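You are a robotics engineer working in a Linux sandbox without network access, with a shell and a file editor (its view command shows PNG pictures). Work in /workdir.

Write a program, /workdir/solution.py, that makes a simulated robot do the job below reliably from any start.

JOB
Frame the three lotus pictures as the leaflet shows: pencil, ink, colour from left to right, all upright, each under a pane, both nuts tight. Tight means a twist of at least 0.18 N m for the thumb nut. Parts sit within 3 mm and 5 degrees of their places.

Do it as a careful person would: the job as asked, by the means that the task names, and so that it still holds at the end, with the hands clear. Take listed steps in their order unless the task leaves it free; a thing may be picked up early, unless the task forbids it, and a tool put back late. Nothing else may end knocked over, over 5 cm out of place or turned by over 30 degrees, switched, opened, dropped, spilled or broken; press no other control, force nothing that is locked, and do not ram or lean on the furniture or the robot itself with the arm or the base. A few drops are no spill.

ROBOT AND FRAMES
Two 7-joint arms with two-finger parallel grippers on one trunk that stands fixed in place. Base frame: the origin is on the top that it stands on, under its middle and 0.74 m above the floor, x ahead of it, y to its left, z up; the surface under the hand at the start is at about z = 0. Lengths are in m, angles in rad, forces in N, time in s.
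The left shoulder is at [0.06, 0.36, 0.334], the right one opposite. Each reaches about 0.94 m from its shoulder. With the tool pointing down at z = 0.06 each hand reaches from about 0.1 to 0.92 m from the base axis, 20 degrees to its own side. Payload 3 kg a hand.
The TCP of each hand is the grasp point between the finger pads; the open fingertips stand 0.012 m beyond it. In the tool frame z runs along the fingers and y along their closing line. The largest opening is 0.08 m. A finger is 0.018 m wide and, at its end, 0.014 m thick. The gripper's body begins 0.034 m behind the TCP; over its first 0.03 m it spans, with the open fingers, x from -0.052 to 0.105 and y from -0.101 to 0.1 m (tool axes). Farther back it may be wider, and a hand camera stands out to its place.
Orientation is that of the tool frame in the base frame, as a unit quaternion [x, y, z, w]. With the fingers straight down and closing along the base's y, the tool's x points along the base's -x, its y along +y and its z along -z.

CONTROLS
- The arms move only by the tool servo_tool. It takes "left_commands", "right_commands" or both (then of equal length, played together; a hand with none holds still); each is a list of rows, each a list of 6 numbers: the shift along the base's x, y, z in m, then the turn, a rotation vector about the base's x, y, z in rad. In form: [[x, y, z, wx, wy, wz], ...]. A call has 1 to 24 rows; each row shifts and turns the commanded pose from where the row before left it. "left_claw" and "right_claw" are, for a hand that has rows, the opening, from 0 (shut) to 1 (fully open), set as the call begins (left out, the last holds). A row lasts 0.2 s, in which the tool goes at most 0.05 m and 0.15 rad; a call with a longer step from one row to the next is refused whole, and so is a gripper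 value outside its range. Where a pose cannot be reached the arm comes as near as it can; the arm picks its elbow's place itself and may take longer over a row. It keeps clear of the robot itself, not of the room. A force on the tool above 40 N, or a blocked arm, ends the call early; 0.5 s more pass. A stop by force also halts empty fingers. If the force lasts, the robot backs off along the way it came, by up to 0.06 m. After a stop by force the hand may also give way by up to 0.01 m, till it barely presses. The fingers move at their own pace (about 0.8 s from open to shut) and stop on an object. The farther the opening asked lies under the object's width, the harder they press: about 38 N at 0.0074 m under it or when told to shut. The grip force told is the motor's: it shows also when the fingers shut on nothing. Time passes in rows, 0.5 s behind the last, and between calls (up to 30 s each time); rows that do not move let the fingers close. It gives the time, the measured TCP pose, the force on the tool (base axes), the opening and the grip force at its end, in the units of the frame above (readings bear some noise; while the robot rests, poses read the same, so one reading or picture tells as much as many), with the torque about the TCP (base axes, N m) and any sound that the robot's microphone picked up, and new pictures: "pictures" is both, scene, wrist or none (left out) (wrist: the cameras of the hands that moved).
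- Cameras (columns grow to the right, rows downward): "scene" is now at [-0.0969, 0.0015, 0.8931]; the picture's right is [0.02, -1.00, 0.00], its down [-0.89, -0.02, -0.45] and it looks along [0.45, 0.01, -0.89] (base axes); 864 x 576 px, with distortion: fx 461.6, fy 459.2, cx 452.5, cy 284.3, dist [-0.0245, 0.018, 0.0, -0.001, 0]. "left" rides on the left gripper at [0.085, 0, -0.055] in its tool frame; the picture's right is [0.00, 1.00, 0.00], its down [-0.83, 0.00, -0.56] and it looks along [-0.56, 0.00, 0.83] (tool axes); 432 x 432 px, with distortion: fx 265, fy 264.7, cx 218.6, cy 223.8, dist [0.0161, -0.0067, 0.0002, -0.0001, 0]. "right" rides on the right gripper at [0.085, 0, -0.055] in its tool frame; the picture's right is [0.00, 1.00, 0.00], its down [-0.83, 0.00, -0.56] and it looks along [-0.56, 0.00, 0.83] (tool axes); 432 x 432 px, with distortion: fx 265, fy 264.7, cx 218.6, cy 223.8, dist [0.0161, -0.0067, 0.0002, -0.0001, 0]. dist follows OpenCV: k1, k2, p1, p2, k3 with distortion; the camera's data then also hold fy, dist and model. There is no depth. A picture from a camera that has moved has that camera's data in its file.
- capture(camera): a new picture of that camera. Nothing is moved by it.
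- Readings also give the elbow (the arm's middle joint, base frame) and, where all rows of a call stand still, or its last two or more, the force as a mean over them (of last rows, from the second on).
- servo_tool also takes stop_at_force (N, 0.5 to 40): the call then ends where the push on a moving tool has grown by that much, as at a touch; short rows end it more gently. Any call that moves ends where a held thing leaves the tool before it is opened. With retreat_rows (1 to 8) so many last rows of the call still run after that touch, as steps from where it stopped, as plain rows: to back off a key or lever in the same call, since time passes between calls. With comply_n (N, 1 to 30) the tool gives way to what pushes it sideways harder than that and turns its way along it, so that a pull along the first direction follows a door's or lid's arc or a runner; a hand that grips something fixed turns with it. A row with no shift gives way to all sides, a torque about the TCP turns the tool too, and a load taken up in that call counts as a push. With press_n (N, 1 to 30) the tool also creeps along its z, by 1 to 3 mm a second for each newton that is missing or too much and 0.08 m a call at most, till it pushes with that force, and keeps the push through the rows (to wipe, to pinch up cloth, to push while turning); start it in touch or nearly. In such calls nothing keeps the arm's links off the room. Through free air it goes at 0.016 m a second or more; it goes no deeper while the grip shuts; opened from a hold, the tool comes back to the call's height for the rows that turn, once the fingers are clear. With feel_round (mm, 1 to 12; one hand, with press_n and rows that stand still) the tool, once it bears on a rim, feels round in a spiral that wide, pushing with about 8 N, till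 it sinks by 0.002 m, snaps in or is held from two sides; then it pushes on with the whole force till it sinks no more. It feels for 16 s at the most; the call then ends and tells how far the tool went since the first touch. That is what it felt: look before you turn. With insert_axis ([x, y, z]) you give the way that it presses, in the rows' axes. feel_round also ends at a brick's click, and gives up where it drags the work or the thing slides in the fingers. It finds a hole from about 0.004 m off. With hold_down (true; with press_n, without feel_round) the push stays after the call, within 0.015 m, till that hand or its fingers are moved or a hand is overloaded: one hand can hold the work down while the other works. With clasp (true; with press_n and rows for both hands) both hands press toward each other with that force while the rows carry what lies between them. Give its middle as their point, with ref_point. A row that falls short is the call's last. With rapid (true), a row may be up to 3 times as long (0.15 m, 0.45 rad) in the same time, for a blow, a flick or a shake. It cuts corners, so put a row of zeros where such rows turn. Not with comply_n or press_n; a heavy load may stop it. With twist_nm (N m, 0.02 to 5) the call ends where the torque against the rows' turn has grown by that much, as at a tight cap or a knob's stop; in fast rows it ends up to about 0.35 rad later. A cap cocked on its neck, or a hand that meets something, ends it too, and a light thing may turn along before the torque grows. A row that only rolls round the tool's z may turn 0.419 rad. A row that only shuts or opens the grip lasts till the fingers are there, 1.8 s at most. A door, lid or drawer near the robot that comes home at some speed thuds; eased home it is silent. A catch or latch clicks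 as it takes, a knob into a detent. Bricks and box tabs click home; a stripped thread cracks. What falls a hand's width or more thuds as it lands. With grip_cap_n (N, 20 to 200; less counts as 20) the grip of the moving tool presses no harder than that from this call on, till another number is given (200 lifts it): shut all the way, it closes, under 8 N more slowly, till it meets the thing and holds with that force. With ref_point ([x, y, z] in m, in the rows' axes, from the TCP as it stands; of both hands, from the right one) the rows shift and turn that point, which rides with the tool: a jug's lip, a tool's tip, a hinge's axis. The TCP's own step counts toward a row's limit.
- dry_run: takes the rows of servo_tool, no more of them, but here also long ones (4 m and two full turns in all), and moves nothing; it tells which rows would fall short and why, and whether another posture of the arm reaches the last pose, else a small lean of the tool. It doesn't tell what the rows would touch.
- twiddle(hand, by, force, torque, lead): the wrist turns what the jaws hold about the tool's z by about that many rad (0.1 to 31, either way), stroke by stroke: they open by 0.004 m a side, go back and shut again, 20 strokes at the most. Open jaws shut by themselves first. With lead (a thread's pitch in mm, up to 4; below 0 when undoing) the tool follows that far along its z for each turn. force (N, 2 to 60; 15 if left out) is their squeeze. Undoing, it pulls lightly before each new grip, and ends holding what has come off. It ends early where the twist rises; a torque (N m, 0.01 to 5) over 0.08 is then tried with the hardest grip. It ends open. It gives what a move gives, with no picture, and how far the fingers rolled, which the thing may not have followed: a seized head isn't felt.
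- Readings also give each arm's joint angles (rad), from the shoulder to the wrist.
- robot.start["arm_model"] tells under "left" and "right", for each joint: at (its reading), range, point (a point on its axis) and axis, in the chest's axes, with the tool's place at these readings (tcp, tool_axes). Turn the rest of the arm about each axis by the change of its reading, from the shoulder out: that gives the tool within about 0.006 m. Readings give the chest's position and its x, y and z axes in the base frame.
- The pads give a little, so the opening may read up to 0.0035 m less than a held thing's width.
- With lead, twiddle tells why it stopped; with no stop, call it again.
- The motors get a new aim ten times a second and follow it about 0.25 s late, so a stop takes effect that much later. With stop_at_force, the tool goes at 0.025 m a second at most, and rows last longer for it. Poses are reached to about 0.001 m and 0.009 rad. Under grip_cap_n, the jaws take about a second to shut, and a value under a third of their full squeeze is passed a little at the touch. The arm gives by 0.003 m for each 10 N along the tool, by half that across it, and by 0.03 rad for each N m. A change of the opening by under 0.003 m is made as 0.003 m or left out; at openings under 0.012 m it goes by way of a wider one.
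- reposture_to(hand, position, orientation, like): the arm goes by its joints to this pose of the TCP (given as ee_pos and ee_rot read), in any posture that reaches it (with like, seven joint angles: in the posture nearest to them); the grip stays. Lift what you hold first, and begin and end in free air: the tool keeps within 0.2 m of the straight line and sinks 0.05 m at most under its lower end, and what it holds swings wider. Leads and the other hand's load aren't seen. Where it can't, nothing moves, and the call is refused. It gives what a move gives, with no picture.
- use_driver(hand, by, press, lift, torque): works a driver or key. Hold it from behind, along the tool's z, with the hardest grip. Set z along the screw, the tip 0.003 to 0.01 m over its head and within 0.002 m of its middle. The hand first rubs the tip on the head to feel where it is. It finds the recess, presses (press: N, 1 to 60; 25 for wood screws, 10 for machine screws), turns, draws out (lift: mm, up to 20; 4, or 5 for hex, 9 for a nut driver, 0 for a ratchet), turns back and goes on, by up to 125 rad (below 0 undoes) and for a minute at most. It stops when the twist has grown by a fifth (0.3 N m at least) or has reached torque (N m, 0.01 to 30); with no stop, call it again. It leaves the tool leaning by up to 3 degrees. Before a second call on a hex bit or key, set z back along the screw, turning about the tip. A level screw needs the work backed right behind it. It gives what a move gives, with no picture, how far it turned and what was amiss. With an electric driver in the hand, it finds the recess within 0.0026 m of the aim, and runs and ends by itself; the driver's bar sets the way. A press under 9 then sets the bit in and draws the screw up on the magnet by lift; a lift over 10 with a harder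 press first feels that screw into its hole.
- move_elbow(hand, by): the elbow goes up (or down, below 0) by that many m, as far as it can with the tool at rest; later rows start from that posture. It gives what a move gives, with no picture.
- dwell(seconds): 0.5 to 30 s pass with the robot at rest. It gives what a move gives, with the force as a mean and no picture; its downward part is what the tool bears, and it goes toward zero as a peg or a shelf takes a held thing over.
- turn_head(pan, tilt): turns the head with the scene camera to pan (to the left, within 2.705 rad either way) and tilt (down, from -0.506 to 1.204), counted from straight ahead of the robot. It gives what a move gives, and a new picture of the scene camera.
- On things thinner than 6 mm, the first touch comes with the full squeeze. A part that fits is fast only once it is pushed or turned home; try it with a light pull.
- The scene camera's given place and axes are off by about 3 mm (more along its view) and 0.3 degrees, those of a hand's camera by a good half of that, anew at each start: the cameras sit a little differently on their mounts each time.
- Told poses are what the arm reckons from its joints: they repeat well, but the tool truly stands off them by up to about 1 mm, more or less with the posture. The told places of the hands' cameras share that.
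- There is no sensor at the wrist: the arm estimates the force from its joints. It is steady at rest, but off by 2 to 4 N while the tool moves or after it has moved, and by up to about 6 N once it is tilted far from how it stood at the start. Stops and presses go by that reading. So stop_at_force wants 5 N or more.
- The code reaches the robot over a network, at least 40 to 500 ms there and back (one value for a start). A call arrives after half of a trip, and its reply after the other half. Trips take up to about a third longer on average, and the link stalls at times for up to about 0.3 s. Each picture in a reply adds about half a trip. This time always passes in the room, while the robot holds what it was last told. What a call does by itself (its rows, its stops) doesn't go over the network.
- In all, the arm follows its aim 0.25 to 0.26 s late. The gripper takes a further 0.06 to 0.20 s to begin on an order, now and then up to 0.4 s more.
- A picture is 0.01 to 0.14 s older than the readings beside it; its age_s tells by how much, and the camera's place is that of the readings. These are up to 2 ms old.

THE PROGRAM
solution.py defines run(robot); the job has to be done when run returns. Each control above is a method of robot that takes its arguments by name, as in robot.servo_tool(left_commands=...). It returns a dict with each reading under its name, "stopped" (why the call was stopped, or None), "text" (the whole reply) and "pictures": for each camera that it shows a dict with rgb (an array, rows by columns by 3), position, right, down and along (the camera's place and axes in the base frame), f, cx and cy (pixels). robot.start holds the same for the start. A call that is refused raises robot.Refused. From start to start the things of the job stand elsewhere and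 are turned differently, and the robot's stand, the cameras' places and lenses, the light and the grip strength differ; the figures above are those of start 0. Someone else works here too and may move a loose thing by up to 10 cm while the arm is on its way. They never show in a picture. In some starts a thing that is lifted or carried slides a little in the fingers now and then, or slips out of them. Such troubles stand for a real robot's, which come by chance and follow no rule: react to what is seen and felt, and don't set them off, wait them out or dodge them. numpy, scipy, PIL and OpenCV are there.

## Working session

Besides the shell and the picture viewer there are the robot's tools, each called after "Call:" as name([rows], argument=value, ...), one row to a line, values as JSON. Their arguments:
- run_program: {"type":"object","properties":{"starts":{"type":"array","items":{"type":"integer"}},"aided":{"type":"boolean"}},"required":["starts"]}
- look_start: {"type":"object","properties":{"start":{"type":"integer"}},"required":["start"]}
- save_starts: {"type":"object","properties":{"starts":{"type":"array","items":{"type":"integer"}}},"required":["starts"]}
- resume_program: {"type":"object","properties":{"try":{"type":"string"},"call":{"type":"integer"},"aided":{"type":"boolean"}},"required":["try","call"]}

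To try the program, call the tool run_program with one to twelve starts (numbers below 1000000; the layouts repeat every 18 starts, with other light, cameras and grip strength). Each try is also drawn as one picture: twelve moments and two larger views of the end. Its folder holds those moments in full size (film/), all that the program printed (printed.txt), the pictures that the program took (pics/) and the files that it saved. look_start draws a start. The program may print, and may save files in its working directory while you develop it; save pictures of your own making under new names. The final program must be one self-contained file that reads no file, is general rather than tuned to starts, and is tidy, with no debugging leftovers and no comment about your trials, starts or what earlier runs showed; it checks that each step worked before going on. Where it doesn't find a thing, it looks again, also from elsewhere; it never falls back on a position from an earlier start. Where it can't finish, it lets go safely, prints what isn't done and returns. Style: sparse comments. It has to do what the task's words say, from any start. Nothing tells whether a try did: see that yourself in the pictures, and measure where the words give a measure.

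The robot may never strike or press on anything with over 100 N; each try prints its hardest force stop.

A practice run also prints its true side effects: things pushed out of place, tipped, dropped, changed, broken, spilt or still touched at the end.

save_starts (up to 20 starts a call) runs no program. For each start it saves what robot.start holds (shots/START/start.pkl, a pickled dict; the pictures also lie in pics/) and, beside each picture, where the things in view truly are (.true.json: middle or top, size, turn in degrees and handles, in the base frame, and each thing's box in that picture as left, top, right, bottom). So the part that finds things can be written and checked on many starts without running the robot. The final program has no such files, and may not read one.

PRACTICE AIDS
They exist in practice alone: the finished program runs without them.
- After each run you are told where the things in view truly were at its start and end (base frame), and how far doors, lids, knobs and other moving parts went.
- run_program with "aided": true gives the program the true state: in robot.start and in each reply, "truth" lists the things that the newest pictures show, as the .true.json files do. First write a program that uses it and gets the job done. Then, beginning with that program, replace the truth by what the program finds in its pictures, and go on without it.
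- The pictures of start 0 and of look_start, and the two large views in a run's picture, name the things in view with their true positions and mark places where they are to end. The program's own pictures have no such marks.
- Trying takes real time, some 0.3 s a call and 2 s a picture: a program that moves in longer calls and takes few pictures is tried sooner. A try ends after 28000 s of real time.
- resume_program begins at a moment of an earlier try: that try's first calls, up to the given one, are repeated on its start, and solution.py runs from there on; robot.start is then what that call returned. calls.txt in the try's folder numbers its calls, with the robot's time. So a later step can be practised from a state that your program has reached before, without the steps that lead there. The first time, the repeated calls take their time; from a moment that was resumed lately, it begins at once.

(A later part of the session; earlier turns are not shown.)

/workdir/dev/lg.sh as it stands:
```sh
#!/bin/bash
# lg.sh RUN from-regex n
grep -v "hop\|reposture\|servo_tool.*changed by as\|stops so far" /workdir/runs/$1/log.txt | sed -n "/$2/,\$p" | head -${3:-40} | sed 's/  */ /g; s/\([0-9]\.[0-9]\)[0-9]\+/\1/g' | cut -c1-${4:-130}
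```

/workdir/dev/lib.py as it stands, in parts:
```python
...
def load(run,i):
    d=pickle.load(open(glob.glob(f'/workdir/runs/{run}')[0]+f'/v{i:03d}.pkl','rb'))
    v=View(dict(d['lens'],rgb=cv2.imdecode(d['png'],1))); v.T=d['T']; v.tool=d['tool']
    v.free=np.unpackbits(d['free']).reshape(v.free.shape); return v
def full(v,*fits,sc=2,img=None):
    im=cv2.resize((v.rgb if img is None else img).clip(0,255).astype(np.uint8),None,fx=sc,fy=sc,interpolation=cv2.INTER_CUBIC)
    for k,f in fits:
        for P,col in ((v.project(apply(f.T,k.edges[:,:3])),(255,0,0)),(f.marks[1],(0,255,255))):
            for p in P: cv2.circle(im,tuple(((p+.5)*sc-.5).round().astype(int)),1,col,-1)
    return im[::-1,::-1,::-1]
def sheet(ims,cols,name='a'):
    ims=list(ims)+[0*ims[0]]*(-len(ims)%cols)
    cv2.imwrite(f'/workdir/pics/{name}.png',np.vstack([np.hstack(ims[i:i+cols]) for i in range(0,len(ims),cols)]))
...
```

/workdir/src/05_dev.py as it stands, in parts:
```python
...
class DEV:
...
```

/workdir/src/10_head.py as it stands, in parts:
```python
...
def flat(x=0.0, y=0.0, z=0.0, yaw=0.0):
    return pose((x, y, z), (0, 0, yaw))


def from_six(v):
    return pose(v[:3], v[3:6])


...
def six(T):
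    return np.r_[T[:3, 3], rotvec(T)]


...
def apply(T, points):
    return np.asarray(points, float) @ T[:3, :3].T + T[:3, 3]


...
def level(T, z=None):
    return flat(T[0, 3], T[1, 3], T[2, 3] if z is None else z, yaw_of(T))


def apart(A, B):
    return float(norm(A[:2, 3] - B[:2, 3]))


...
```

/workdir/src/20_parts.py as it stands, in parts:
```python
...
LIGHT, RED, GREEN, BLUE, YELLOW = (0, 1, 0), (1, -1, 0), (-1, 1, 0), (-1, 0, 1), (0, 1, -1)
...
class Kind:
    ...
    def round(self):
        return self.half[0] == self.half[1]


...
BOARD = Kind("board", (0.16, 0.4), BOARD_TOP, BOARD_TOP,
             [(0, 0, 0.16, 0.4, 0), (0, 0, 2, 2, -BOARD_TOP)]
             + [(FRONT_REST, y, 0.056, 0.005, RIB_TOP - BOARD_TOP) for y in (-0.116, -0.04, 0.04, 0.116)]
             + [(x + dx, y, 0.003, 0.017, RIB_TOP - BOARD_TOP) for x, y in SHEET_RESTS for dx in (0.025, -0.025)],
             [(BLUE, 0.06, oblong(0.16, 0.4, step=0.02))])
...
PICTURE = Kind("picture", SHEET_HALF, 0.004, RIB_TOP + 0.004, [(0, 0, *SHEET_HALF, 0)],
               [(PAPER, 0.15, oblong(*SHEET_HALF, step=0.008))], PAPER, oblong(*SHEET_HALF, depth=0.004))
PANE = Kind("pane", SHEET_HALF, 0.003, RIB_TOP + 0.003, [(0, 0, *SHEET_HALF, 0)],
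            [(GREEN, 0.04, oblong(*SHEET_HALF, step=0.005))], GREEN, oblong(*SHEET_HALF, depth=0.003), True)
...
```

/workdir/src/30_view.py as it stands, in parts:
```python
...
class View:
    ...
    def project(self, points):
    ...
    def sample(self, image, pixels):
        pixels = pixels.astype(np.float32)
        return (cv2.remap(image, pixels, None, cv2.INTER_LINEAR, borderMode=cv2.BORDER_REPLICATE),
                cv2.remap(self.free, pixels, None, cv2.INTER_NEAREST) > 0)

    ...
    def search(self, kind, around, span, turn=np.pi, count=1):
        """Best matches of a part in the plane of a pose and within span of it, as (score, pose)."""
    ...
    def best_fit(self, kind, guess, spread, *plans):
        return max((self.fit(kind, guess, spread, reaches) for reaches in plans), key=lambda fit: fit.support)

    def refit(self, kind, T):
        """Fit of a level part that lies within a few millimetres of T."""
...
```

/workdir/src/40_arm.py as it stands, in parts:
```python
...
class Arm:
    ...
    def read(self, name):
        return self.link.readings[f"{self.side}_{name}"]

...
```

```bash
cd /workdir && grep -h ELBOW runs/051_start59/log.txt | cut -c1-150; grep -h "scene board" runs/04[13]*/log.txt runs/051*/log.txt | grep " v1 " | awk '{print $6}' | sort -n | tr '\n' ' '; cd dev; python - <<'EOF'
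from lib import *
v=load('051_start59',1)
cv2.imwrite('/workdir/pics/a.png',v.rgb[...,::-1].astype(np.uint8))
for s,T in v.search(BOARD,flat(0.33,0,BOARD.top),(0.12,0.2),0.25,4): print(s,six(T))
for s,T in v.search(BOARD,flat(0.33,0,BOARD.top),(0.04,0.2),0.25,1): print(s,six(T))
EOF
```

```text
[1 v0 1s] ELBOW right [0.0829, -0.47, 0.641] [1.196, -0.468, -0.848, 2.506, -0.414, 0.998, 0.637]
[2 v0 2s] ELBOW right [0.0721, -0.4809, 0.6369] [1.168, -0.52, -0.784, 2.447, -0.401, 1.112, 0.639]
[3 v0 2s] ELBOW right [0.0718, -0.48, 0.6371] [1.169, -0.518, -0.784, 2.447, -0.401, 1.112, 0.639]
[4 v0 4s] ELBOW right [0.0718, -0.48, 0.6371] [1.169, -0.518, -0.784, 2.447, -0.4, 1.112, 0.639]
[5 v0 6s] ELBOW right [0.0718, -0.48, 0.6371] [1.168, -0.518, -0.784, 2.447, -0.4, 1.112, 0.639]
[6 v0 6s] ELBOW right [0.0718, -0.48, 0.6371] [1.168, -0.518, -0.784, 2.447, -0.4, 1.112, 0.639]
0.40 0.40 0.40 0.41 0.42 0.42 0.42 0.42 0.42 0.43 0.43 0.46 0.47 0.47 0.47 0.48 0.48 0.49 0.49 0.50 0.51 0.51 0.52 0.53 0.53 0.53 0.53 0.54 0.57 0.58 0.58 0.60 0.60 0.61 0.61 0.69 0.4026266634464264 [ 0.41  0.04  0.01  0.    0.   -0.03]
0.24994122982025146 [ 0.34  0.2   0.01  0.    0.   -0.03]
0.24872659146785736 [ 0.33 -0.16  0.01  0.    0.   -0.06]
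0.17155753076076508 [ 0.21  0.03  0.01  0.    0.   -0.06]
0.3828476071357727 [ 0.34  0.04  0.01  0.    0.   -0.04]
```

View /workdir/pics/a.png

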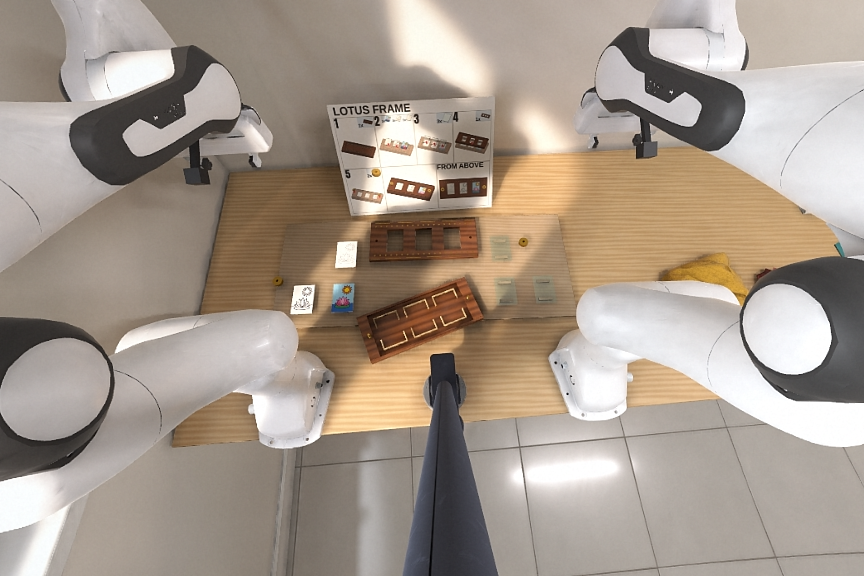

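```bash
cd /workdir && dev/lg.sh 051_start58 "LAID ink pane" 75 170
```

```text
[294 v41 429s] LAID ink pane
[298 v42 434s] sight right pane [ 249.2 -247.0 17.9 -0. 0.0 -9.2] moved [ 0.2 3.1 -0.1 -0. 0.0 9.3] 1.0
[298 v42 434s] BRING pane right
[302 v43 438s] sight right back [257.5 73.7 27.0 0.0 0.0 -18.3] moved [ 0.1 0.0 -0.1 0.1 -0.0 0.8] 0.9
[304 v44 441s] sight right pane [ 249.1 -247.0 17.8 -0.0 0.0 -6.7] moved [-0.1 0.0 -0.0 -0.0 0.0 2.5] 1.0
[306 v44 446s] at grip [ 0.6 -0.1 0.1] [ -2.7 0. 12. 500. 0. ] 0.0 0.0
[307 v44 447s] shut 541 18.1
[310 v44 454s] servo_tool right [341.6 -8. 49.6] F [-1.1, -2.5, -1.2] [ 0.5 -0.2 -0.0] w 0.0 stopped in row 9 (right hand): the held thing left the tool; the commanded po
[310 v44 454s] SETBACK the pane slipped out of the fingers
[312 v44 455s] fell [341.6 -42.1 29.1 0.4 35.5 -22.7]
[318 v45 461s] sight right back [257.5 73.8 27.0 0.1 0.0 -19.0] moved [-0.0 0.0 0.0 0.0 -0.0 -0.7 ] 0.9
[318 v45 461s] tint 1.0 [ 89. -81. 0. 0. 0. 0.]
[318 v45 461s] spotted [ 88.5 -80.8 2.0 0. 33.6 -0. ]
[322 v46 465s] sight right pane [343.7 -7.9 30.2 -15.3 38.9 -11.5] moved [ -0.8 0.6 1.1 -15.6 5.4 7.7] 1.0
[322 v46 465s] refined [ 87.7 -80.2 3.2 -15.8 38.7 7.4]
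[322 v46 465s] BRING pane right
[326 v46 473s] at grip [-0.1 -0.4 -0.3] [ -2.7 0. 12. 500. 0. ] 0.0 0.0
[327 v46 474s] shut 540 17.7
[330 v47 477s] hold [ 0.7 -0.5 -0.2 -1.3 0.4 -0.1] 1.0 19
[330 v47 477s] frame again [ 0.2 -0.0 0.0 -0.2 -0.0 0. ] 1.0 43
[344 v47 495s] seated pane [ 0.5 0.4 -0.2 3.1 -6.3 -0.1]
[346 v47 498s] off pane 0.6 [-0.6 -0.1 -0.4 0.0]
[346 v47 498s] off pane 0.6 [-0.6 -0.1 -0.4 0.0]
[358 v47 518s] proud [-0.9 -0.8]
[358 v47 518s] LAID colour pane
[365 v48 527s] sight left front [415.8 71.7 25.4 0.5 -0.3 -5.7] moved [ 0.9 -0.4 0.4 0.5 -0.3 -5.7] 1.0
[365 v48 527s] BRING front left
[367 v49 529s] sight left front [415.9 71.4 25.1 0.5 -0.4 -5.5] moved [ 0.0 -0.2 -0.2 -0.0 -0.1 0.1] 1.0
[369 v49 534s] at grip [ 0.4 -0.5 0.0] [ 7.2 40. 6.4 300. 0. ] 0.0 0.0
[370 v49 536s] shut 325 38.2
[373 v50 538s] hold [ 0.0 -0.6 0.1 0.4 -1.1 0.9] 1.0 97
[373 v50 538s] frame again [-0.3 -1.5 -0.1 -0.1 0.0 3.8] 1.0 40
[392 v50 566s] servo_tool left [266.4 112.9 46.5] F [0.7, -3.9, 2.5] [-0.4 0.0 0.2] w 0.0 stopped in row 4 (left hand): the force on the tool passed its limit at 123 N (t
[392 v50 566s] SETBACK the left hand did not arrive (stopped in row 4 (left hand): the force on the tool passed its limit at 123 N (the readings are from after the stop);
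[404 v51 585s] scene board 0.4 (336 70 0)
[404 v51 585s] scene back 0.7 (256 74 -1)
[404 v51 585s] scene front 0.7 (420 70 -1)
[404 v51 585s] found nut 0.8 (405 -202 0)
[404 v51 585s] found nut 0.8 (361 425 0)
[408 v52 591s] sight left back [258.5 73.8 27.0 0.2 0.0 -2.5] moved [ 2.5 -0.1 0.0 0.2 0.0 22.0] 0.9
[412 v53 595s] sight left front [421.1 69.2 25.1 0.5 -0.2 -15.5] moved [ 1.1 -0.7 0.1 0.5 -0.2 9.0] 1.0
[412 v53 595s] BRING front left
[414 v54 597s] sight left front [421.0 69.5 25.4 0.6 -0.4 -15.3] moved [-0.0 0.3 0.2 0.1 -0.1 0.2] 1.0
[416 v54 602s] at grip [-0.0 -0.1 -0.0] [ 7.2 40. 6.4 300. 0. ] 0.0 0.0
[417 v54 604s] shut 325 40.2
[420 v55 606s] hold [-0.1 -0.2 0.0 -0.4 0.3 -1.4 ] 1.0 97
[420 v55 606s] frame again [ 0.1 0.1 -0.0 -0.2 0. 0.7] 0.8 38
[431 v55 625s] seated front [ 0.9 -0.1 2.4 -3.2 -0.0 1.8]
[434 v56 629s] hold [ 0. -0. 0.2 1.3 25.7 -1.0] 1.0 94
[434 v56 629s] frame again [-0.0 -0.4 0.0 -0.1 -0.0 0.3] 0.8 35
[454 v56 658s] seated front [ 0.5 -0.8 2.3 -3.8 -0.5 0.6]
[457 v57 662s] hold [-0.0 0.0 0.4 -8.0 2.1 -0.7] 1.0 95
[457 v57 662s] frame again [-0.1 0.1 0.0 0.1 -0.0 0.3 ] 1.0 31
[471 v57 685s] seated front [ 0.0 -0.7 2.1 -0.0 -4.4 -2.0]
[474 v58 689s] hold [ 0.0 0.0 0.5 -9.3 9.1 0.5] 1.0 96
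[474 v58 689s] frame again [-0.3 0.1 -0.0 -0.0 0.0 1.6] 0.9 31
[481 v58 703s] seated front [ 0.4 -0.1 2.2 -3.1 -1.2 -1.9]
[484 v59 707s] hold [ 0.0 0.0 0.4 -7.6 9.7 0.6] 1.0 95
[484 v59 707s] frame again [ 0.1 -0.4 -0.0 0.0 0.0 -0.3] 1.0 28
[489 v59 719s] seated front [ 0.5 -0.4 2.2 3.6 -3.6 1.0]
[492 v60 723s] hold [ -0.0 0.0 0.7 -11. 17.8 -1.4] 1.0 95
[492 v60 723s] frame again [ 0.1 -0.1 -0.0 -0.0 0.0 -0.1] 1.0 27
[509 v60 749s] seated front [ 0.5 -0.4 2.1 -11.8 -1.8 -4.0]
[510 v60 750s] SETBACK the front does not go in
[522 v61 768s] sight left front [415.6 69.6 25.0 0.5 -0.2 -7.2] moved [ 0.1 0.0 -0.0 -3.5 5.6 -1.2] 1.0
[522 v61 768s] BRING front left
[524 v62 770s] sight left front [415.7 69.6 25.2 0.6 -0.5 -7.1] moved [ 0.1 -0.0 0.2 0.0 -0.3 0.0] 1.0
[526 v62 776s] at grip [-0.1 0.3 -0.2] [ 7.2 40. 6.4 300. 0. ] 0.0 0.0
[527 v62 777s] shut 325 40.0
[530 v63 780s] hold [-0.2 0.2 -0. 1.0 1.5 -1.4] 1.0 96
[530 v63 780s] frame again [ 0.0 -0.1 0.0 -0.0 -0.0 2.5] 0.8 35
[543 v63 801s] seated front [ 0.3 -0.4 2.5 -2.4 -4.9 1.6]
[546 v64 805s] hold [-0.0 0.0 0.4 -8.5 11.3 -1.3 ] 1.0 96
[546 v64 805s] frame again [ 0.2 0.2 -0.1 0.0 0.0 -2.2] 0.8 34
[559 v64 826s] seated front [ 0.5 -0.3 2.5 -5.9 4.3 -4.2]
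```

```bash
cd /workdir && grep -h "force on the tool\|limit\| N " runs/051_start58/log.txt | grep -v "push on\|grown" | cut -c1-260 | head; grep -n "123" runs/051_start58/calls.txt | grep -i " N" | head -3 | cut -c1-300; tail -3 runs/051_start58/calls.txt | cut -c1-200;  dev/lg.sh 051_start60 "LAID colour pane" 22 220
```

```text
[56 v15 79s]     servo_tool left [280.6  31.9  35. ] F [0.1, 0.2, -3.2] [-0.04  0.09 -0.08] w 0.0229 stopped in row 17 (left hand): the force on the tool changed by as much as was asked; the commanded pose now lies on the row's line, as far along as t
[84 v19 117s]     servo_tool left [254.2 152.   35.1] F [0.9, 1.2, 0.4] [-0.05  0.12  0.01] w 0.0541 stopped in row 10 (left hand): the force on the tool passed its limit at 49 N (the readings are from after the stop); the commanded pose is now the me
[94 v20 133s]     servo_tool left [286.4 153.1  39.1] F [0.9, 1.0, 1.6] [-0.14  0.08 -0.07] w 0.0203 stopped in row 14 (left hand): the force on the tool changed by as much as was asked; the commanded pose now lies on the row's line, as far along as t
[98 v20 140s]     servo_tool left [231.8 154.4  39.2] F [0.9, 1.6, 1.6] [-0.09 -0.05  0.04] w 0.0203 stopped in row 13 (left hand): the force on the tool changed by as much as was asked; the commanded pose now lies on the row's line, as far along as t
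[135 v25 190s]     servo_tool left [256.5  74.1  35.2] F [0.2, 1.2, 2.5] [-0.05 -0.01  0.05] w 0.0541 stopped in row 11 (left hand): the force on the tool changed by as much as was asked; the commanded pose now lies on the row's line, as far along as t
[145 v26 207s]     servo_tool left [285.9  73.2  39.2] F [-0.2, 1.1, 0.9] [-0.14 -0.08  0.13] w 0.0206 stopped in row 14 (left hand): the force on the tool changed by as much as was asked; the commanded pose now lies on the row's line, as far along as t
[149 v26 213s]     servo_tool left [230.1  74.8  39.2] F [1.3, -0.1, 2.5] [ 0.06  0.01 -0.12] w 0.0206 stopped in row 13 (left hand): the force on the tool changed by as much as was asked; the commanded pose now lies on the row's line, as far along as t
[174 v29 250s]     servo_tool left [253.9  -6.5  35.5] F [0.3, 0.7, 2.4] [-0.03  0.04 -0.11] w 0.0539 stopped in row 12 (left hand): the force on the tool changed by as much as was asked; the commanded pose now lies on the row's line, as far along as t
[184 v30 266s]     servo_tool left [284.2  -9.3  39.1] F [0.3, 1.6, 1.9] [-0.22 -0.17  0.03] w 0.0201 stopped in row 14 (left hand): the force on the tool changed by as much as was asked; the commanded pose now lies on the row's line, as far along as t
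[188 v30 272s]     servo_tool left [229.2  -7.7  39. ] F [-0.6, 2.0, 1.4] [-0.26 -0.18  0.05] w 0.0201 stopped in row 13 (left hand): the force on the tool changed by as much as was asked; the commanded pose now lies on the row's line, as far along as t
1831 2761.4 s servo_tool
1832 2763.3 s reposture_to
1833 2765.2 s servo_tool
[327 v44 506s] LAID colour pane
[334 v45 516s] sight left front [435.2 -69.5 25.4 0.9 0.0 1.3] moved [0.4 0.3 0.4 0.9 0.0 1.3] 1.0
[334 v45 516s] BRING front left
[336 v46 518s] sight left front [435.5 -69.2 25.2 0.7 -0.1 1.5] moved [ 0.3 0.3 -0.1 -0.1 -0.1 0.2] 1.0
[338 v46 524s] at grip [ 0.5 0. -0.2] [ 7.2 40. 6.4 300. 0. ] 0.0 0.0
[339 v46 525s] shut 326 40.2
[342 v47 528s] hold [-0.2 0.2 -0.2 1.7 -1.1 -2.2] 1.0 97
[342 v47 528s] frame again [-0.3 -0.5 0.0 -0.0 -0.0 4.7] 1.0 50
[354 v47 549s] servo_tool left [278.9 -31.3 43.4] F [0.1, -1.0, -1.2] [0.0 0.0 0.1] w 0.0 stopped in row 4 (left hand): the force on the tool passed its limit at 40 N (the readings are from after the stop); the commanded
[354 v47 549s] SETBACK the left hand did not arrive (stopped in row 4 (left hand): the force on the tool passed its limit at 40 N (the readings are from after the stop); the commanded pose is now the measured one)
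[366 v48 570s] scene board 0.4 (356 -68 0)
[366 v48 570s] scene back 0.7 (270 -70 1)
[366 v48 570s] scene front 0.6 (438 -64 1)
[366 v48 570s] found nut 0.8 (412 -358 0)
[366 v48 570s] found nut 0.8 (310 336 0)
[370 v49 577s] sight left back [271.6 -70.9 27.0 0.3 -0.0 7.3] moved [ 1.6 -0.9 0.0 0.3 -0.0 -17.2] 0.9
[374 v50 581s] sight left front [438.8 -67.3 25.4 0.9 -0.0 13.1] moved [ 0.8 -3.3 0.4 0.9 0. -11.4] 1.0
[374 v50 581s] BRING front left
[376 v51 583s] sight left front [438.9 -67.3 25.2 0.7 -0.0 13.2] moved [ 0.0 -0.0 -0.1 -0.1 -0.0 0.0] 1.0
[378 v51 589s] at grip [ 0.6 0.1 -0.7 ] [ 7.2 40. 6.4 300. 0. ] 0.0 0.0
[379 v51 590s] shut 326 39.4
[382 v52 593s] hold [ 0.2 0.1 -0.3 2.6 -2.7 -1.2] 1.0 97
```

```bash
cd /workdir && sed -n '/^\[373 /,/^\[392 .*SETB/p' runs/051_start58/log.txt | sed 's/  */ /g' | cut -c1-170; sed -n '/^\[342 /,/^\[354 .*SETB/p' runs/051_start60/log.txt | sed 's/  */ /g' | cut -c1-170; grep -H "passed its limit" runs/04[13]*/log.txt runs/051*/log.txt | grep -v SETB | sed 's/  */ /g; s/(the readings.*//; s/runs.//; s/log.txt//; s/the force on the tool passed its//' | cut -c1-200
```

```text
[373 v50 538s] hold [ 0.01 -0.61 0.17 0.45 -1.19 0.92] 1.00 97
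[373 v50 538s] frame again [-0.35 -1.56 -0.1 -0.15 0.01 3.85] 1.00 40
[376 v50 543s] hop [-0.46 0.36 0.01 -2.58 -6.54 5.87] 0.96
[378 v50 545s] hop [ 0.24 -0.34 -0.39 2.2 -0.64 -2.93] 0.51
[380 v50 548s] hop [ 0.14 -0.14 0.31 2.2 -0.64 -2.93] 0.41
[382 v50 550s] hop [-0.26 0.16 0.01 2.5 -0.65 -0.95] 0.42
[384 v50 552s] hop [-0.36 -0.24 0.01 -2.45 7.6 5.89] 0.95
[386 v50 555s] hop [ 0.54 0.36 0.31 -3.74 -0.59 -2.02] 0.73
[388 v50 557s] hop [-0.46 0.06 -0.09 -3.74 -0.59 -2.02] 0.80
[390 v50 559s] hop [ 0.34 -0.44 0.11 4.2 1.62 -3.24] 0.63
[391 v50 565s] servo_tool left [265.5 112.7 44.2] F [-0.3, 2.4, 0.2] [-0.02 0.05 -0.14] w 0.0325 stopped in row 24 (left hand): the force on the tool changed by as much a
[392 v50 566s] servo_tool left [266.4 112.9 46.5] F [0.7, -3.9, 2.5] [-0.42 0.03 0.27] w 0.0325 stopped in row 4 (left hand): the force on the tool passed its limit at 12
[392 v50 566s] SETBACK the left hand did not arrive (stopped in row 4 (left hand): the force on the tool passed its limit at 123 N (the readings are from after the stop);
[342 v47 528s] hold [-0.21 0.25 -0.26 1.79 -1.13 -2.24] 1.00 97
[342 v47 528s] frame again [-0.32 -0.59 0.01 -0.06 -0.05 4.79] 1.00 50
[345 v47 533s] hop [-0.41 -0.34 0.18 -3.76 1.23 -1.6 ] 0.69
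[347 v47 536s] hop [ 0.29 -0.24 0.18 -3.75 -0.75 -1.59] 0.44
[349 v47 538s] hop [ 0.39 0.16 0.48 4.45 -0.72 -0.81] 0.47
[351 v47 541s] hop [-0.11 -0.14 0.08 4.45 -0.72 -0.81] 0.24
[353 v47 548s] servo_tool left [279.1 -31.6 43.7] F [0.3, 0.4, 1.4] [-0.23 0.24 0.02] w 0.0326 stopped in row 3 (left hand): the force on the tool changed by as much as w
[354 v47 549s] servo_tool left [278.9 -31.3 43.4] F [0.1, -1.0, -1.2] [0.01 0.09 0.14] w 0.0326 stopped in row 4 (left hand): the force on the tool passed its limit at 40
[354 v47 549s] SETBACK the left hand did not arrive (stopped in row 4 (left hand): the force on the tool passed its limit at 40 N (the readings are from after the stop); 
041_start44/:[86 v19 145s] servo_tool left [259.5 122.6 35.3] F [0.2, 2.0, 2.5] [0.03 0. 0.01] w 0.0539 stopped in row 3 (left hand):  limit at 40 N 
043_start54/:[348 v67 499s] servo_tool left [266.7 111.5 35.3] F [-1.0, 0.2, 0.4] [ 0.08 -0.22 -0.14] w 0.055 stopped in row 1 (left hand):  limit at 40 N 
051_start58/:[84 v19 117s] servo_tool left [254.2 152. 35.1] F [0.9, 1.2, 0.4] [-0.05 0.12 0.01] w 0.0541 stopped in row 10 (left hand):  limit at 49 N 
051_start58/:[392 v50 566s] servo_tool left [266.4 112.9 46.5] F [0.7, -3.9, 2.5] [-0.42 0.03 0.27] w 0.0325 stopped in row 4 (left hand):  limit at 123 N 
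051_start60/:[354 v47 549s] servo_tool left [278.9 -31.3 43.4] F [0.1, -1.0, -1.2] [0.01 0.09 0.14] w 0.0326 stopped in row 4 (left hand):  limit at 40 N 
```

```bash
cd /workdir && grep -H "passed its limit" runs/0[2-5]*/log.txt | grep -v SETB | sed 's/  */ /g; s/(the readings.*//; s/runs.//; s/log.txt//; s/the force on the tool passed its//; s/F \[.*\] w/w/; s/servo_tool//; s/stopped in//; s/(.* hand)://' | cut -c1-120; for k in picture pane front nut; do echo -n "$k: "; grep -h "seated $k" runs/04[13]*/log.txt runs/051*/log.txt | sed 's/.*seated [a-z]* \[//' | awk '{print $3}' | sort -n | awk '{a[NR]=$1} END{print NR, a[1], a[int(NR*.05)+1], a[int(NR*.25)], a[int(NR*.5)], a[int(NR*.75)], a[int(NR*.95)], a[NR]}'; done; grep -h "seated front" runs/04[13]*/log.txt runs/051_start6*/log.txt | sed 's/.*seated [a-z]* \[//' | awk '{printf "%s ", $3}'
```

```text
020_start1/:[591 v78 898s]  left [263.9 86.2 68.4] w 0.0323  row 5   limit at 44 N 
020_start3/:[90 v19 173s]  left [253.9 116.6 35.3] w 0.0541  row 1   limit at 40 N 
020_start5/:[195 v28 377s]  left [228.4 -44.9 39.1] w 0.0279  row 1   limit at 40 N 
022_start11/:[164 v25 264s]  left [189.2 -49.2 40.1] w 0.025  row 6   limit at 40 N 
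023_start14/:[881 v114 1504s]  left [155.4 -63.9 69.2] w 0.0238  row 4   limit at 41 N 
033_start29/:[352 v45 633s]  left [266.6 154.7 60.7] w 0.0  row 10   limit at 505 N 
041_start44/:[86 v19 145s]  left [259.5 122.6 35.3] w 0.0539  row 3   limit at 40 N 
043_start54/:[348 v67 499s]  left [266.7 111.5 35.3] w 0.055  row 1   limit at 40 N 
051_start58/:[84 v19 117s]  left [254.2 152. 35.1] w 0.0541  row 10   limit at 49 N 
051_start58/:[392 v50 566s]  left [266.4 112.9 46.5] w 0.0325  row 4   limit at 123 N 
051_start60/:[354 v47 549s]  left [278.9 -31.3 43.4] w 0.0326  row 4   limit at 40 N 
picture: 107 -0.42 -0.17 0.03 0.19 0.48 0.96 6.81
pane: 96 -1.23 -0.48 -0.2 0.05 0.25 0.6 0.9
front: 102 -2. 0.33 0.71 2.27 2.42 7.45 16.08
nut: 64 -0.39 -0.18 0.36 0.8 2.15 6.5 7.03
0.27 -2. -0.12 0.71 0.46 0.71 0.38 0.64 0.71 0.55 0.26 0.59 0.5 0.51 0.43 0.58 0.71 0.81 2.4 0.8 0.44 0.48 0.71 0.33 0.5 0.5 0.19 1.9 0.54 0.58 0.63 0.35 16.08 0.59 
```

```bash
cd /workdir && dev/lg.sh 051_start65 "LAID pencil pane" 200 140 | grep -v "servo_tool\|scene b\|scene f\|nut" | head -60; grep "found pane" runs/051_start65/log.txt | head -4
```

```text
[220 v31 416s] LAID pencil pane
[224 v32 422s] best pane None None
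[228 v33 429s] best pane None None
[228 v33 429s] SETBACK the pane is not where it was
[236 v34 441s] found pane 0.8 (249 -286 2)
[240 v35 450s] sight left back [236.5 36.3 27.0 -0.1 -0.0 40.1] moved [ 2.5 0.3 0.0 -0.1 -0.0 -9.0] 0.9
[287 v43 528s] sight right pane [ 250.1 -286.4 17.9 0.0 0.0 42.8] moved [ 0.1 0.4 -0.0 0.0 0.0 5.7 ] 1.0
[287 v43 528s] BRING pane right
[291 v44 534s] sight right back [236.6 36.5 27.0 0.2 0.0 42.6] moved [0.0 0.2 0.0 0.3 0.0 2.4] 0.9
[293 v45 537s] sight right pane [ 250.5 -286.2 17.9 -0.0 0.0 44.4] moved [ 0.3 0.1 0.0 -0.0 -0.0 1.5] 1.0
[295 v45 544s] at grip [-0.0 0.2 -0.1] [ -2.7 2. 12. 500. 0. ] 0.0 0.0
[296 v45 546s] shut 541 17.1
[300 v46 554s] hold [-0.0 2.4 0.1 -0.8 7.9 -4.5] 1.0 29
[300 v46 554s] frame again [ 0.4 0.0 0.0 -0.3 -0.0 0.3] 1.0 48
[309 v46 572s] seated pane [ 0.3 0.2 0.0 -2.4 -0.3 -0.7]
[311 v46 575s] off pane 0.3 [ 0.0 0.0 -0.0 -0.0]
[311 v46 575s] off pane 0.3 [ 0.0 0.0 -0.0 -0.0]
[323 v46 600s] proud [-0.7 -0.7]
[323 v46 600s] LAID ink pane
[323 v46 600s] SETBACK no loose pane is in sight
[335 v48 619s] sight left back [236.7 36.2 27.1 -0.1 -0.1 40.4] moved [ 2.7 0.2 0.1 -0.1 -0.1 -8.7] 0.9
[357 v52 656s] found pane 0.9 (246 -181 2)
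[364 v53 668s] best pane None None
[368 v54 675s] best pane None None
[368 v54 675s] SETBACK the pane is not where it was
[380 v56 696s] sight left back [236.7 36.4 26.9 -0.1 -0.0 40.1] moved [ 2.7 0.4 -0.0 -0.1 -0.0 15.5] 0.9
[398 v59 725s] found pane 0.9 (246 -180 2)
[405 v60 737s] best pane None None
[409 v61 744s] best pane None None
[409 v61 744s] SETBACK the pane is not where it was
[421 v63 765s] sight left back [236.6 36.3 27.0 -0.1 -0.0 40.2 ] moved [ 2.6 0.3 0.0 -0.1 -0.0 15.5] 0.9
[439 v66 795s] found pane 0.9 (245 -178 2)
[446 v67 807s] best pane None None
[450 v68 814s] best pane None None
[450 v68 814s] SETBACK the pane is not where it was
[462 v70 835s] sight left back [236.5 36.2 27.0 -0.1 -0.0 40.4] moved [ 2.5 0.2 0.0 -0.1 -0.0 15.8] 0.9
[480 v73 865s] found pane 0.9 (245 -179 2)
[487 v74 878s] best pane None None
[491 v75 886s] best pane None None
[491 v75 886s] SETBACK the pane is not where it was
[503 v77 907s] sight left back [236.5 36.2 27.1 -0.0 -0.1 40.0] moved [ 2.5 0.2 0.1 -0.0 -0.1 15.4] 0.9
[525 v81 943s] found pane 0.9 (246 -180 2)
[532 v82 955s] best pane None None
[536 v83 962s] best pane None None
[536 v83 962s] SETBACK the pane is not where it was
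[548 v85 983s] sight left back [236.4 36.4 27.0 -0.2 -0.0 40.0] moved [ 2.4 0.4 0.0 -0.2 -0.0 15.4] 0.9
[566 v88 1011s] found pane 0.9 (245 -178 2)
[573 v89 1023s] best pane None None
[577 v90 1030s] best pane None None
[577 v90 1030s] SETBACK the pane is not where it was
[589 v92 1051s] sight left back [236.5 36.5 26.9 -0.0 -0.0 39.8] moved [ 2.5 0.5 -0.0 -0.0 -0.0 15.2] 0.9
[611 v96 1086s] found pane 0.9 (246 -180 2)
[618 v97 1098s] best pane None None
[622 v98 1105s] best pane None None
[622 v98 1105s] SETBACK the pane is not where it was
[634 v100 1127s] sight left back [236.5 36.6 27.0 -0.0 -0.0 39.9] moved [ 2.5 2.6 0.0 -0.0 -0.0 -9.3 ] 0.9
[674 v107 1196s] SETBACK no loose pane is in sight
[686 v109 1216s] sight left back [236.7 36.5 27.0 -0.2 -0.1 40.5] moved [ 2.7 0.5 0.0 -0.2 -0.1 15.9] 0.9
[704 v112 1245s] found pane 0.9 (246 -180 2)
[711 v113 1256s] best pane None None
[9 v1 13s]   found pane 0.90 (244 -180 2)
[9 v1 13s]   found pane 0.88 (371 -176 2)
[9 v1 13s]   found pane 0.88 (248 -286 2)
[236 v34 441s]   found pane 0.89 (249 -286 2)
```

```bash
cd /workdir/dev && cat > t6.py <<'EOF'
from lib import *
def tint(v,T):
    steps = np.array([-0.006, -0.0045, -0.003, 0.003, 0.0045, 0.006])[:, None, None]
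    points = apply(T, PANE.edges[:, :3] + steps * PANE.edges[:, 6:9])
    values, free = v.sample(v.log, v.project(points))
    c = (values[:3].mean(0) - values[3:].mean(0))[free.all(0)]
    print((c@GREEN*100).round().astype(int)); print((c@LIGHT*100).round().astype(int))
ims=[]
for run,i,T in (('051_start65',32,flat(0.246,-0.181,0.018,0.045)),('051_start65',33,flat(0.246,-0.181,0.018,0.045)),('051_start63',30,flat(0.389,-0.294,0.018,0.05)),('051_start63',39,flat(0.259,-0.301,0.018,0.05))):
    v=load(run,i); f=v.refit(PANE,T); print(f.support,six(f.T)); tint(v,f.T); ims.append(full(v,(PANE,f),sc=1))
sheet(ims,2)
EOF
python t6.py
```

```text
1.0 [ 0.25 -0.18  0.02 -0.    0.    0.05]
[12 12 12 13 14 14 13 13 14 15 14 15 15 14 16 14 13 16 14 14 14 14 13 14 15 14 15 14 15 13 15 13 13 14 13 14 14 13 12 14 14 15 13 13]
[11  9 10 11 13 13 12  9 15 32 28 24 32 32 34 35 31 34 36 29 27 31 16 14 11  9 10 11 12 13 16 13 10 11 10 15 17 13 13 17 13 14 14 13]
1.0 [ 0.25 -0.18  0.02  0.    0.    0.04]
[12 11 12 13 14 15 14 13 15 16 14 15 14 14 14 16 14 15 15 13 13 14 13 13 14 14 15 14 15 14 14 13 14 15 15 14 14 13 13 14 14 14 14 12]
[14 10  7 11 13 16 16 15 19 33 26 23 33 29 33 37 31 34 32 29 29 32 16 13  8  8 11 10 11 13 14 12 10 12 12 15 16 10 12 17 11 11 14 15]
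0.8076923076923077 [ 0.39 -0.29  0.02  0.    0.    0.05]
[ 3  4  6  7  7  9  9  9  9 10 10  9 10  9  9 10  7  9  7  7 10  7  2  1  1  1  1  1  1  1  0 -2  0  4  0  0  4  4  1  6  1  7  2  2]
[ -4  -8  -9 -10 -10  -9  -8  -6  -4  -3  -3  -9  -2  -2  -5   0  -6  -2  -6 -11  -7  -3  -8 -11 -16 -17 -15 -15 -13 -11  -4  -5  -8  -8  -7  -6  -5  -2  -7  -3  -7  -6  -4  -5]
0.5555555555555556 [ 0.26 -0.3   0.02 -0.   -0.    0.05]
[ 0  7  8  9  9 10 10 10 10  9  9 10  9  9 10 10 10 11  8  2  3  0 -1  0 -1 -1 -1 -2]
[ -5 -13 -51 -55 -52 -53 -51 -39  -4  -5  -8  -3   0   1   2   2   4   6  -7  -9  -6  -4  -4  -4  -5  -7  -8  -8]
```

View /workdir/pics/a.png

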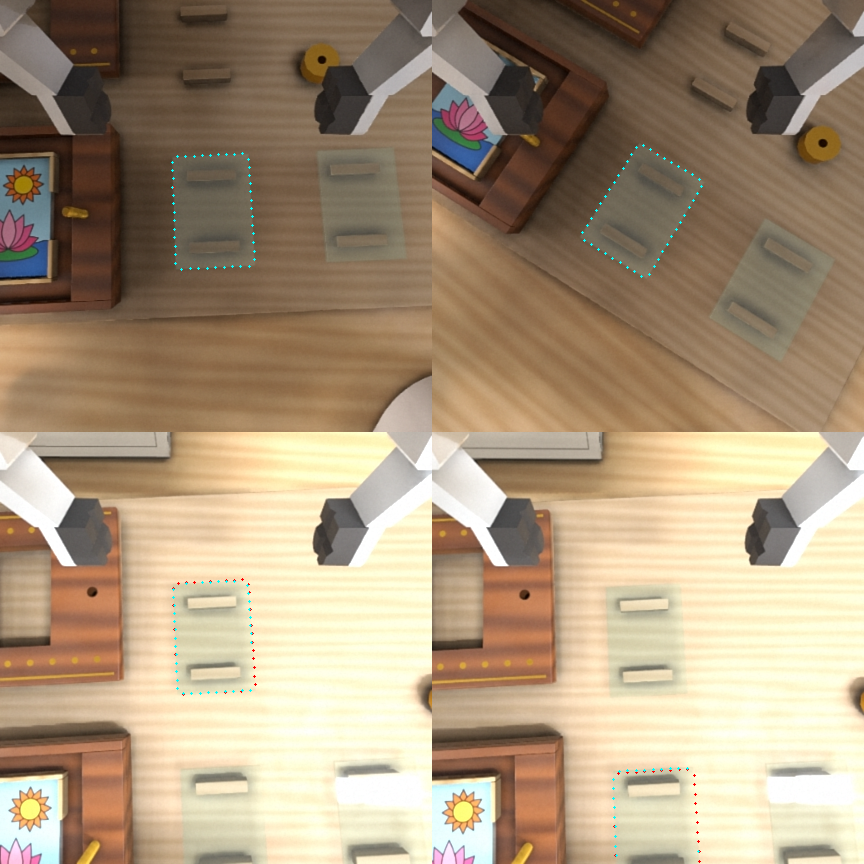

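```bash
cd /workdir/dev && nproc && ls -d ../runs/*/v001.pkl | wc -l && cat > t7.py <<'EOF'
from lib import *
import re,os,sys
from multiprocessing import Pool
DEV.log=lambda *a:0
cv2.setNumThreads(1)
def feats(v,T):
    steps = np.array([-0.006, -0.0045, -0.003, 0.003, 0.0045, 0.006])[:, None, None]
    points = apply(T, PANE.edges[:, :3] + steps * PANE.edges[:, 6:9])
    values, free = v.sample(v.log, v.project(points))
    k=free.all(0)
    return values[:3].mean(0)[k], values[3:].mean(0)[k]
def nums(s): return np.array([float(x) for x in re.findall(r'-?\d+\.?\d*',s)])
def one(run):
    log=open(f'/workdir/runs/{run}/log.txt').read().splitlines(); out=[]
    panes=[]; sights=[]; lastpic=None
    for l in log:
        m=re.match(r'\[\d+ v(\d+) .*sight \w+ (\w+) \[([^\]]*)\]',l)
        if m:
            sights.append((int(m[1]),m[2],from_six(nums(m[3])/1e3)))
            if m[2]=='pane': panes.append(sights[-1][2])
        m=re.match(r'\[\d+ v(\d+) .*BRING pane',l)
        if m and not lastpic: lastpic=int(m[1])
    if not lastpic or 'LAID colour pane' not in '\n'.join(log) and run!='051_start65': return out
    if run=='051_start65': panes.append(flat(0.246,-0.181,0.018,0.045))
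    v=load(run,1)
    for s,T in v.search(PANE,flat(0.31,0,PANE.top),(0.25,0.54),count=14):
        if s>0.6: out.append((run,1,'scene',any(apart(T,P)<0.02 for P in panes),s,T,*feats(v,T)))
    for s,T in v.search(PICTURE,flat(0.31,0,PANE.top),(0.25,0.54),count=6):
        if s>0.7: out.append((run,1,'scenepic',any(apart(T,P)<0.02 for P in panes),s,T,*feats(v,T)))
    for i,k,T in sights:
        if k in('pane','picture'):
            v=load(run,i); out.append((run,i,'close' if k=='pane' else 'closepic',k=='pane',1,T,*feats(v,T)))
        if i in(lastpic,lastpic+1):
            v=load(run,i)
            for s,T2 in v.search(PANE,level(T,PANE.top),(0.16,0.16),count=8):
                if s>0.4 and not any(apart(T2,P)<0.02 for P in panes):
                    f=v.best_fit(PANE,T2,[0.01, 0.01, 0.01, 0.15, 0.15, 0.1], (2, 2, 2), (6, 4, 2, 2))
                    if f.support>=0.6 and f.T[2,3]>-0.002 and not any(apart(f.T,P)<0.02 for P in panes): out.append((run,i,'close',False,f.support,f.T,*feats(v,f.T)))
    return out
runs=[os.path.basename(os.path.dirname(p)) for p in sorted(glob.glob('/workdir/runs/0[2-5]*/v040.pkl'))]
with Pool(4) as p: R=sum(p.map(one,runs,1),[])
pickle.dump(R,open('tints.pkl','wb')); print(len(runs),Counter((r[2],r[3]) for r in R))
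EOF
time OMP_NUM_THREADS=1 python t7.py
```

```text
2
112
79 Counter({('closepic', False): 765, ('close', True): 516, ('scene', False): 495, ('close', False): 324, ('scene', True): 197, ('scenepic', False): 193, ('scenepic', True): 6})
real	0m35.120s
user	1m6.102s
sys	0m1.796s
```

```bash
cd /workdir/dev && cat > t8.py <<'EOF'
from lib import *
R=pickle.load(open('tints.pkl','rb'))
steps = np.array([-0.006, -0.0045, -0.003, 0.003, 0.0045, 0.006])[:, None, None]
for run,i,T in (('051_start65',32,flat(0.246,-0.181,0.018,0.045)),('051_start65',33,flat(0.246,-0.181,0.018,0.045)),('051_start63',30,flat(0.389,-0.294,0.018,0.05))):
    v=load(run,i); T=v.refit(PANE,T).T
    values, free = v.sample(v.log, v.project(apply(T, PANE.edges[:, :3] + steps * PANE.edges[:, 6:9]))); k=free.all(0)
    R.append((run,i,'close',True,1,T,values[:3].mean(0)[k], values[3:].mean(0)[k]))
def old(a,b):
    c=a-b; return ((abs(c@GREEN-0.1)<0.065)&(abs(c@LIGHT)<0.25)).sum()/max(len(c),1)
def mk(hi,lo,glo=0.035,ghi=0.165,sat=True):
    def f(a,b):
        c=(a-b)[b[:,0]<np.log(262)] if sat else a-b
        return ((c@GREEN>glo)&(c@GREEN<ghi)&(c@LIGHT<hi)&(c@LIGHT>lo)).sum()/max(len(c),1)
    return f
for name,f in (('old',old),('a',mk(.4,-.25,sat=False)),('b',mk(.4,-.25)),('c',mk(.45,-.3,0.035,0.19))):
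    print(name)
    for kind,lab in (('scene',True),('scene',False),('close',True),('close',False),('scenepic',False),('closepic',False)):
        x=sorted((f(r[6],r[7]),r[0][1:].replace('start',''),r[1],len(r[6]),(r[5][:3,3]*1e3).astype(int).tolist()) for r in R if (r[2],r[3])==(kind,lab))
        x=x[:14] if lab else x[::-1][:14]
        print('  ',kind,lab,' '.join('%.2f'%a[0] for a in x), *[a[1:] for a in x[:3]] if name=='c' else '')
EOF
python t8.py
```

```text
old
   scene True 0.00 0.00 0.00 0.39 0.80 0.84 0.86 0.86 0.89 0.89 0.89 0.89 0.89 0.91
   scene False 0.82 0.77 0.77 0.77 0.75 0.75 0.73 0.73 0.73 0.70 0.70 0.68 0.68 0.68
   close True 0.07 0.16 0.18 0.20 0.23 0.23 0.25 0.25 0.25 0.25 0.25 0.25 0.25 0.27
   close False 0.50 0.45 0.43 0.41 0.40 0.37 0.37 0.35 0.34 0.29 0.28 0.28 0.26 0.25
   scenepic False 0.02 0.02 0.02 0.02 0.00 0.00 0.00 0.00 0.00 0.00 0.00 0.00 0.00 0.00
   closepic False 1.00 0.75 0.34 0.30 0.14 0.11 0.05 0.05 0.05 0.02 0.02 0.02 0.02 0.02
a
   scene True 0.00 0.00 0.00 0.43 0.80 0.86 0.89 0.89 0.89 0.89 0.89 0.91 0.91 0.98
   scene False 0.84 0.80 0.80 0.77 0.77 0.77 0.75 0.75 0.75 0.73 0.70 0.68 0.68 0.68
   close True 0.23 0.25 0.27 0.27 0.27 0.27 0.27 0.27 0.30 0.30 0.30 0.30 0.30 0.32
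   close False 0.50 0.46 0.46 0.45 0.41 0.39 0.37 0.35 0.34 0.31 0.31 0.29 0.28 0.28
   scenepic False 0.07 0.05 0.05 0.05 0.05 0.05 0.05 0.05 0.05 0.05 0.05 0.05 0.05 0.05
   closepic False 1.00 0.98 0.37 0.32 0.16 0.16 0.11 0.11 0.09 0.07 0.05 0.05 0.05 0.05
b
   scene True 0.00 0.00 0.00 0.43 0.80 0.86 0.89 0.89 0.89 0.89 0.89 0.91 0.91 0.98
   scene False 0.84 0.80 0.80 0.77 0.77 0.77 0.75 0.75 0.75 0.73 0.70 0.68 0.68 0.68
   close True 0.23 0.25 0.27 0.27 0.27 0.27 0.27 0.27 0.30 0.30 0.30 0.30 0.30 0.32
   close False 0.53 0.50 0.46 0.45 0.41 0.39 0.37 0.35 0.34 0.31 0.31 0.29 0.28 0.28
   scenepic False 0.07 0.05 0.05 0.05 0.05 0.05 0.05 0.05 0.05 0.05 0.05 0.05 0.05 0.05
   closepic False 1.00 0.98 0.37 0.32 0.16 0.16 0.11 0.11 0.09 0.07 0.05 0.05 0.05 0.05
c
   scene True 0.00 0.00 0.07 0.50 0.80 0.86 0.89 0.89 0.89 0.89 0.91 0.91 0.91 1.00 ('21_0', 1, 44, [268, 250, 18]) ('33_35', 1, 44, [248, 244, 18]) ('41_40', 1, 44, [260, 290, 18])
   scene False 0.84 0.82 0.82 0.82 0.80 0.77 0.77 0.77 0.77 0.77 0.75 0.75 0.75 0.75 ('43_56', 1, 44, [444, 112, 18]) ('51_62', 1, 44, [430, 118, 18]) ('38_22', 1, 44, [428, 156, 18])
   close True 0.25 0.27 0.30 0.30 0.34 0.34 0.34 0.36 0.36 0.39 0.39 0.39 0.39 0.39 ('51_65', 30, 44, [324, -70, 30]) ('43_57', 41, 44, [328, -86, 29]) ('43_55', 37, 44, [353, -80, 29])
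   close False 0.69 0.61 0.57 0.53 0.50 0.50 0.47 0.46 0.46 0.45 0.45 0.44 0.44 0.44 ('22_10', 29, 16, [433, 16, 10]) ('38_22', 33, 18, [420, 9, 8]) ('20_3', 33, 35, [255, -285, 15])
   scenepic False 0.07 0.07 0.07 0.07 0.07 0.07 0.07 0.05 0.05 0.05 0.05 0.05 0.05 0.05 ('51_68', 1, 44, [256, 294, 18]) ('43_57', 1, 44, [266, 352, 18]) ('41_39', 1, 44, [272, 364, 18])
   closepic False 1.00 1.00 0.37 0.34 0.18 0.16 0.14 0.11 0.11 0.09 0.09 0.07 0.07 0.07 ('41_40', 39, 44, [248, -142, 18]) ('41_40', 38, 44, [249, -142, 18]) ('38_20', 20, 35, [252, -50, 7])
```

```bash
cd /workdir/dev && cat >> t8.py <<'EOF'
print()
for name,f in (('old',old),('b',mk(.4,-.25))):
    x=sorted((round(f(r[6],r[7]),2),r[0][1:].replace('start',''),r[1]) for r in R if (r[2],r[3])==('close',True) and r[5][2,3]<0.021)
    print(name,[(float(a),b,c) for a,b,c in x[:16]])
EOF
python t8.py | tail -2; dev=..; cd ..; dev/lg.sh 051_start63 "LAID colour pic" 400 140 | grep "pane" | head -50 | cut -c1-100
```

```text
old [(0.59, '51_63', 30), (0.59, '51_63', 57), (0.66, '51_63', 71), (0.7, '39_28', 40), (0.73, '40_0', 72), (0.73, '51_65', 32), (0.73, '51_65', 33), (0.77, '33_35', 40), (0.8, '41_38', 41), (0.8, '51_65', 45), (0.82, '33_19', 39), (0.82, '33_21', 41), (0.82, '40_0', 60), (0.82, '40_27', 61), (0.82, '40_31', 63), (0.82, '41_36', 48)]
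b [(0.75, '39_28', 40), (0.8, '40_0', 72), (0.84, '23_14', 43), (0.93, '40_0', 58), (0.93, '40_0', 60), (0.93, '41_36', 48), (0.93, '43_51', 39), (0.95, '33_35', 40), (0.95, '41_38', 41), (0.95, '51_65', 45), (0.98, '33_19', 39), (0.98, '39_26', 51), (0.98, '40_33', 55), (1.0, '20_0', 30), (1.0, '20_0', 32), (1.0, '20_0', 34)]
[179 v29 272s] found pane 0.8 (264 -405 3)
[183 v30 275s] best pane None None
[187 v31 281s] best pane None None
[187 v31 281s] SETBACK the pane is not where it was
[195 v32 290s] found pane 0.8 (258 -298 3)
[206 v34 307s] found pane 0.9 (387 -293 3)
[228 v38 332s] found pane 0.9 (264 -406 3)
[232 v39 337s] best pane None None
[236 v40 343s] best pane None None
[236 v40 343s] SETBACK the pane is not where it was
[244 v41 352s] found pane 0.8 (258 -298 3)
[255 v43 368s] found pane 0.9 (389 -293 3)
[255 v43 368s] found pane 0.8 (263 -404 3)
[259 v44 371s] best pane None None
[263 v45 377s] best pane None None
[263 v45 377s] SETBACK the pane is not where it was
[271 v46 386s] found pane 0.8 (257 -298 3)
[282 v48 401s] found pane 0.9 (389 -293 3)
[282 v48 401s] found pane 0.8 (263 -404 3)
[286 v49 405s] best pane None None
[290 v50 411s] best pane None None
[290 v50 411s] SETBACK the pane is not where it was
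[298 v51 420s] found pane 0.8 (258 -298 3)
[309 v53 435s] found pane 0.9 (387 -293 3)
[309 v53 435s] found pane 0.8 (263 -404 3)
[313 v54 439s] best pane None None
[317 v55 445s] sight right pane [ 388.8 -293.3 17.8 -0.0 0.0 52.1] moved [ 0.9 -0.1 -0.1 -0.0 0.0 -3
[317 v55 445s] BRING pane right
[323 v57 451s] best pane [ 389.1 -293.4 16.9 17.5 7.6 51.8] 0.7
[323 v57 451s] sight right pane [ 388.6 -293.5 17.8 0.0 0.1 55.2] moved [-0.3 -0.1 0.0 0.0 0.0 3.0] 
[341 v58 482s] seated pane [ 0.0 0.0 0.0 -3.3 0.8 0.8]
[343 v58 485s] off pane 0.1 [ 0.0 0.0 -0.0 -0.1]
[343 v58 485s] off pane 0.1 [ 0.0 0.0 -0.0 -0.1]
[355 v58 506s] LAID pencil pane
[359 v59 510s] best pane None None
[363 v60 515s] best pane None None
[363 v60 515s] SETBACK the pane is not where it was
[382 v63 540s] found pane 0.8 (258 -300 3)
[404 v67 564s] found pane 0.9 (263 -406 3)
[408 v68 569s] best pane None None
[412 v69 574s] sight right pane [ 258.6 -300.2 17.8 -0.0 0.0 53.4] moved [ 0.5 0.2 -0.1 -0.0 0.0 -2.
[412 v69 574s] BRING pane right
[418 v71 580s] sight right pane [ 258.9 -300.3 17.8 0.0 0.0 46.7] moved [ 0.3 -0.1 -0.0 0.0 0. -6.6]
[434 v72 608s] seated pane [ 0.5 0.0 0. 1.3 0.4 -2.7]
[436 v72 610s] off pane 0.6 [-0.0 -0.0 0.0 -0.0]
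[436 v72 610s] off pane 0.6 [-0.0 -0.0 0.0 -0.0]
[448 v72 631s] LAID ink pane
[452 v73 636s] sight right pane [ 264.2 -405.3 17.8 0. 0.0 52.0] moved [ 0.3 0.9 -0.1 0. 0.0 -3.6] 1
[452 v73 636s] BRING pane right
[458 v75 643s] sight right pane [ 264.5 -405.4 17.7 -0.0 0.1 51.7] moved [ 0.3 -0.0 -0.0 -0.0 0.0 -0
```

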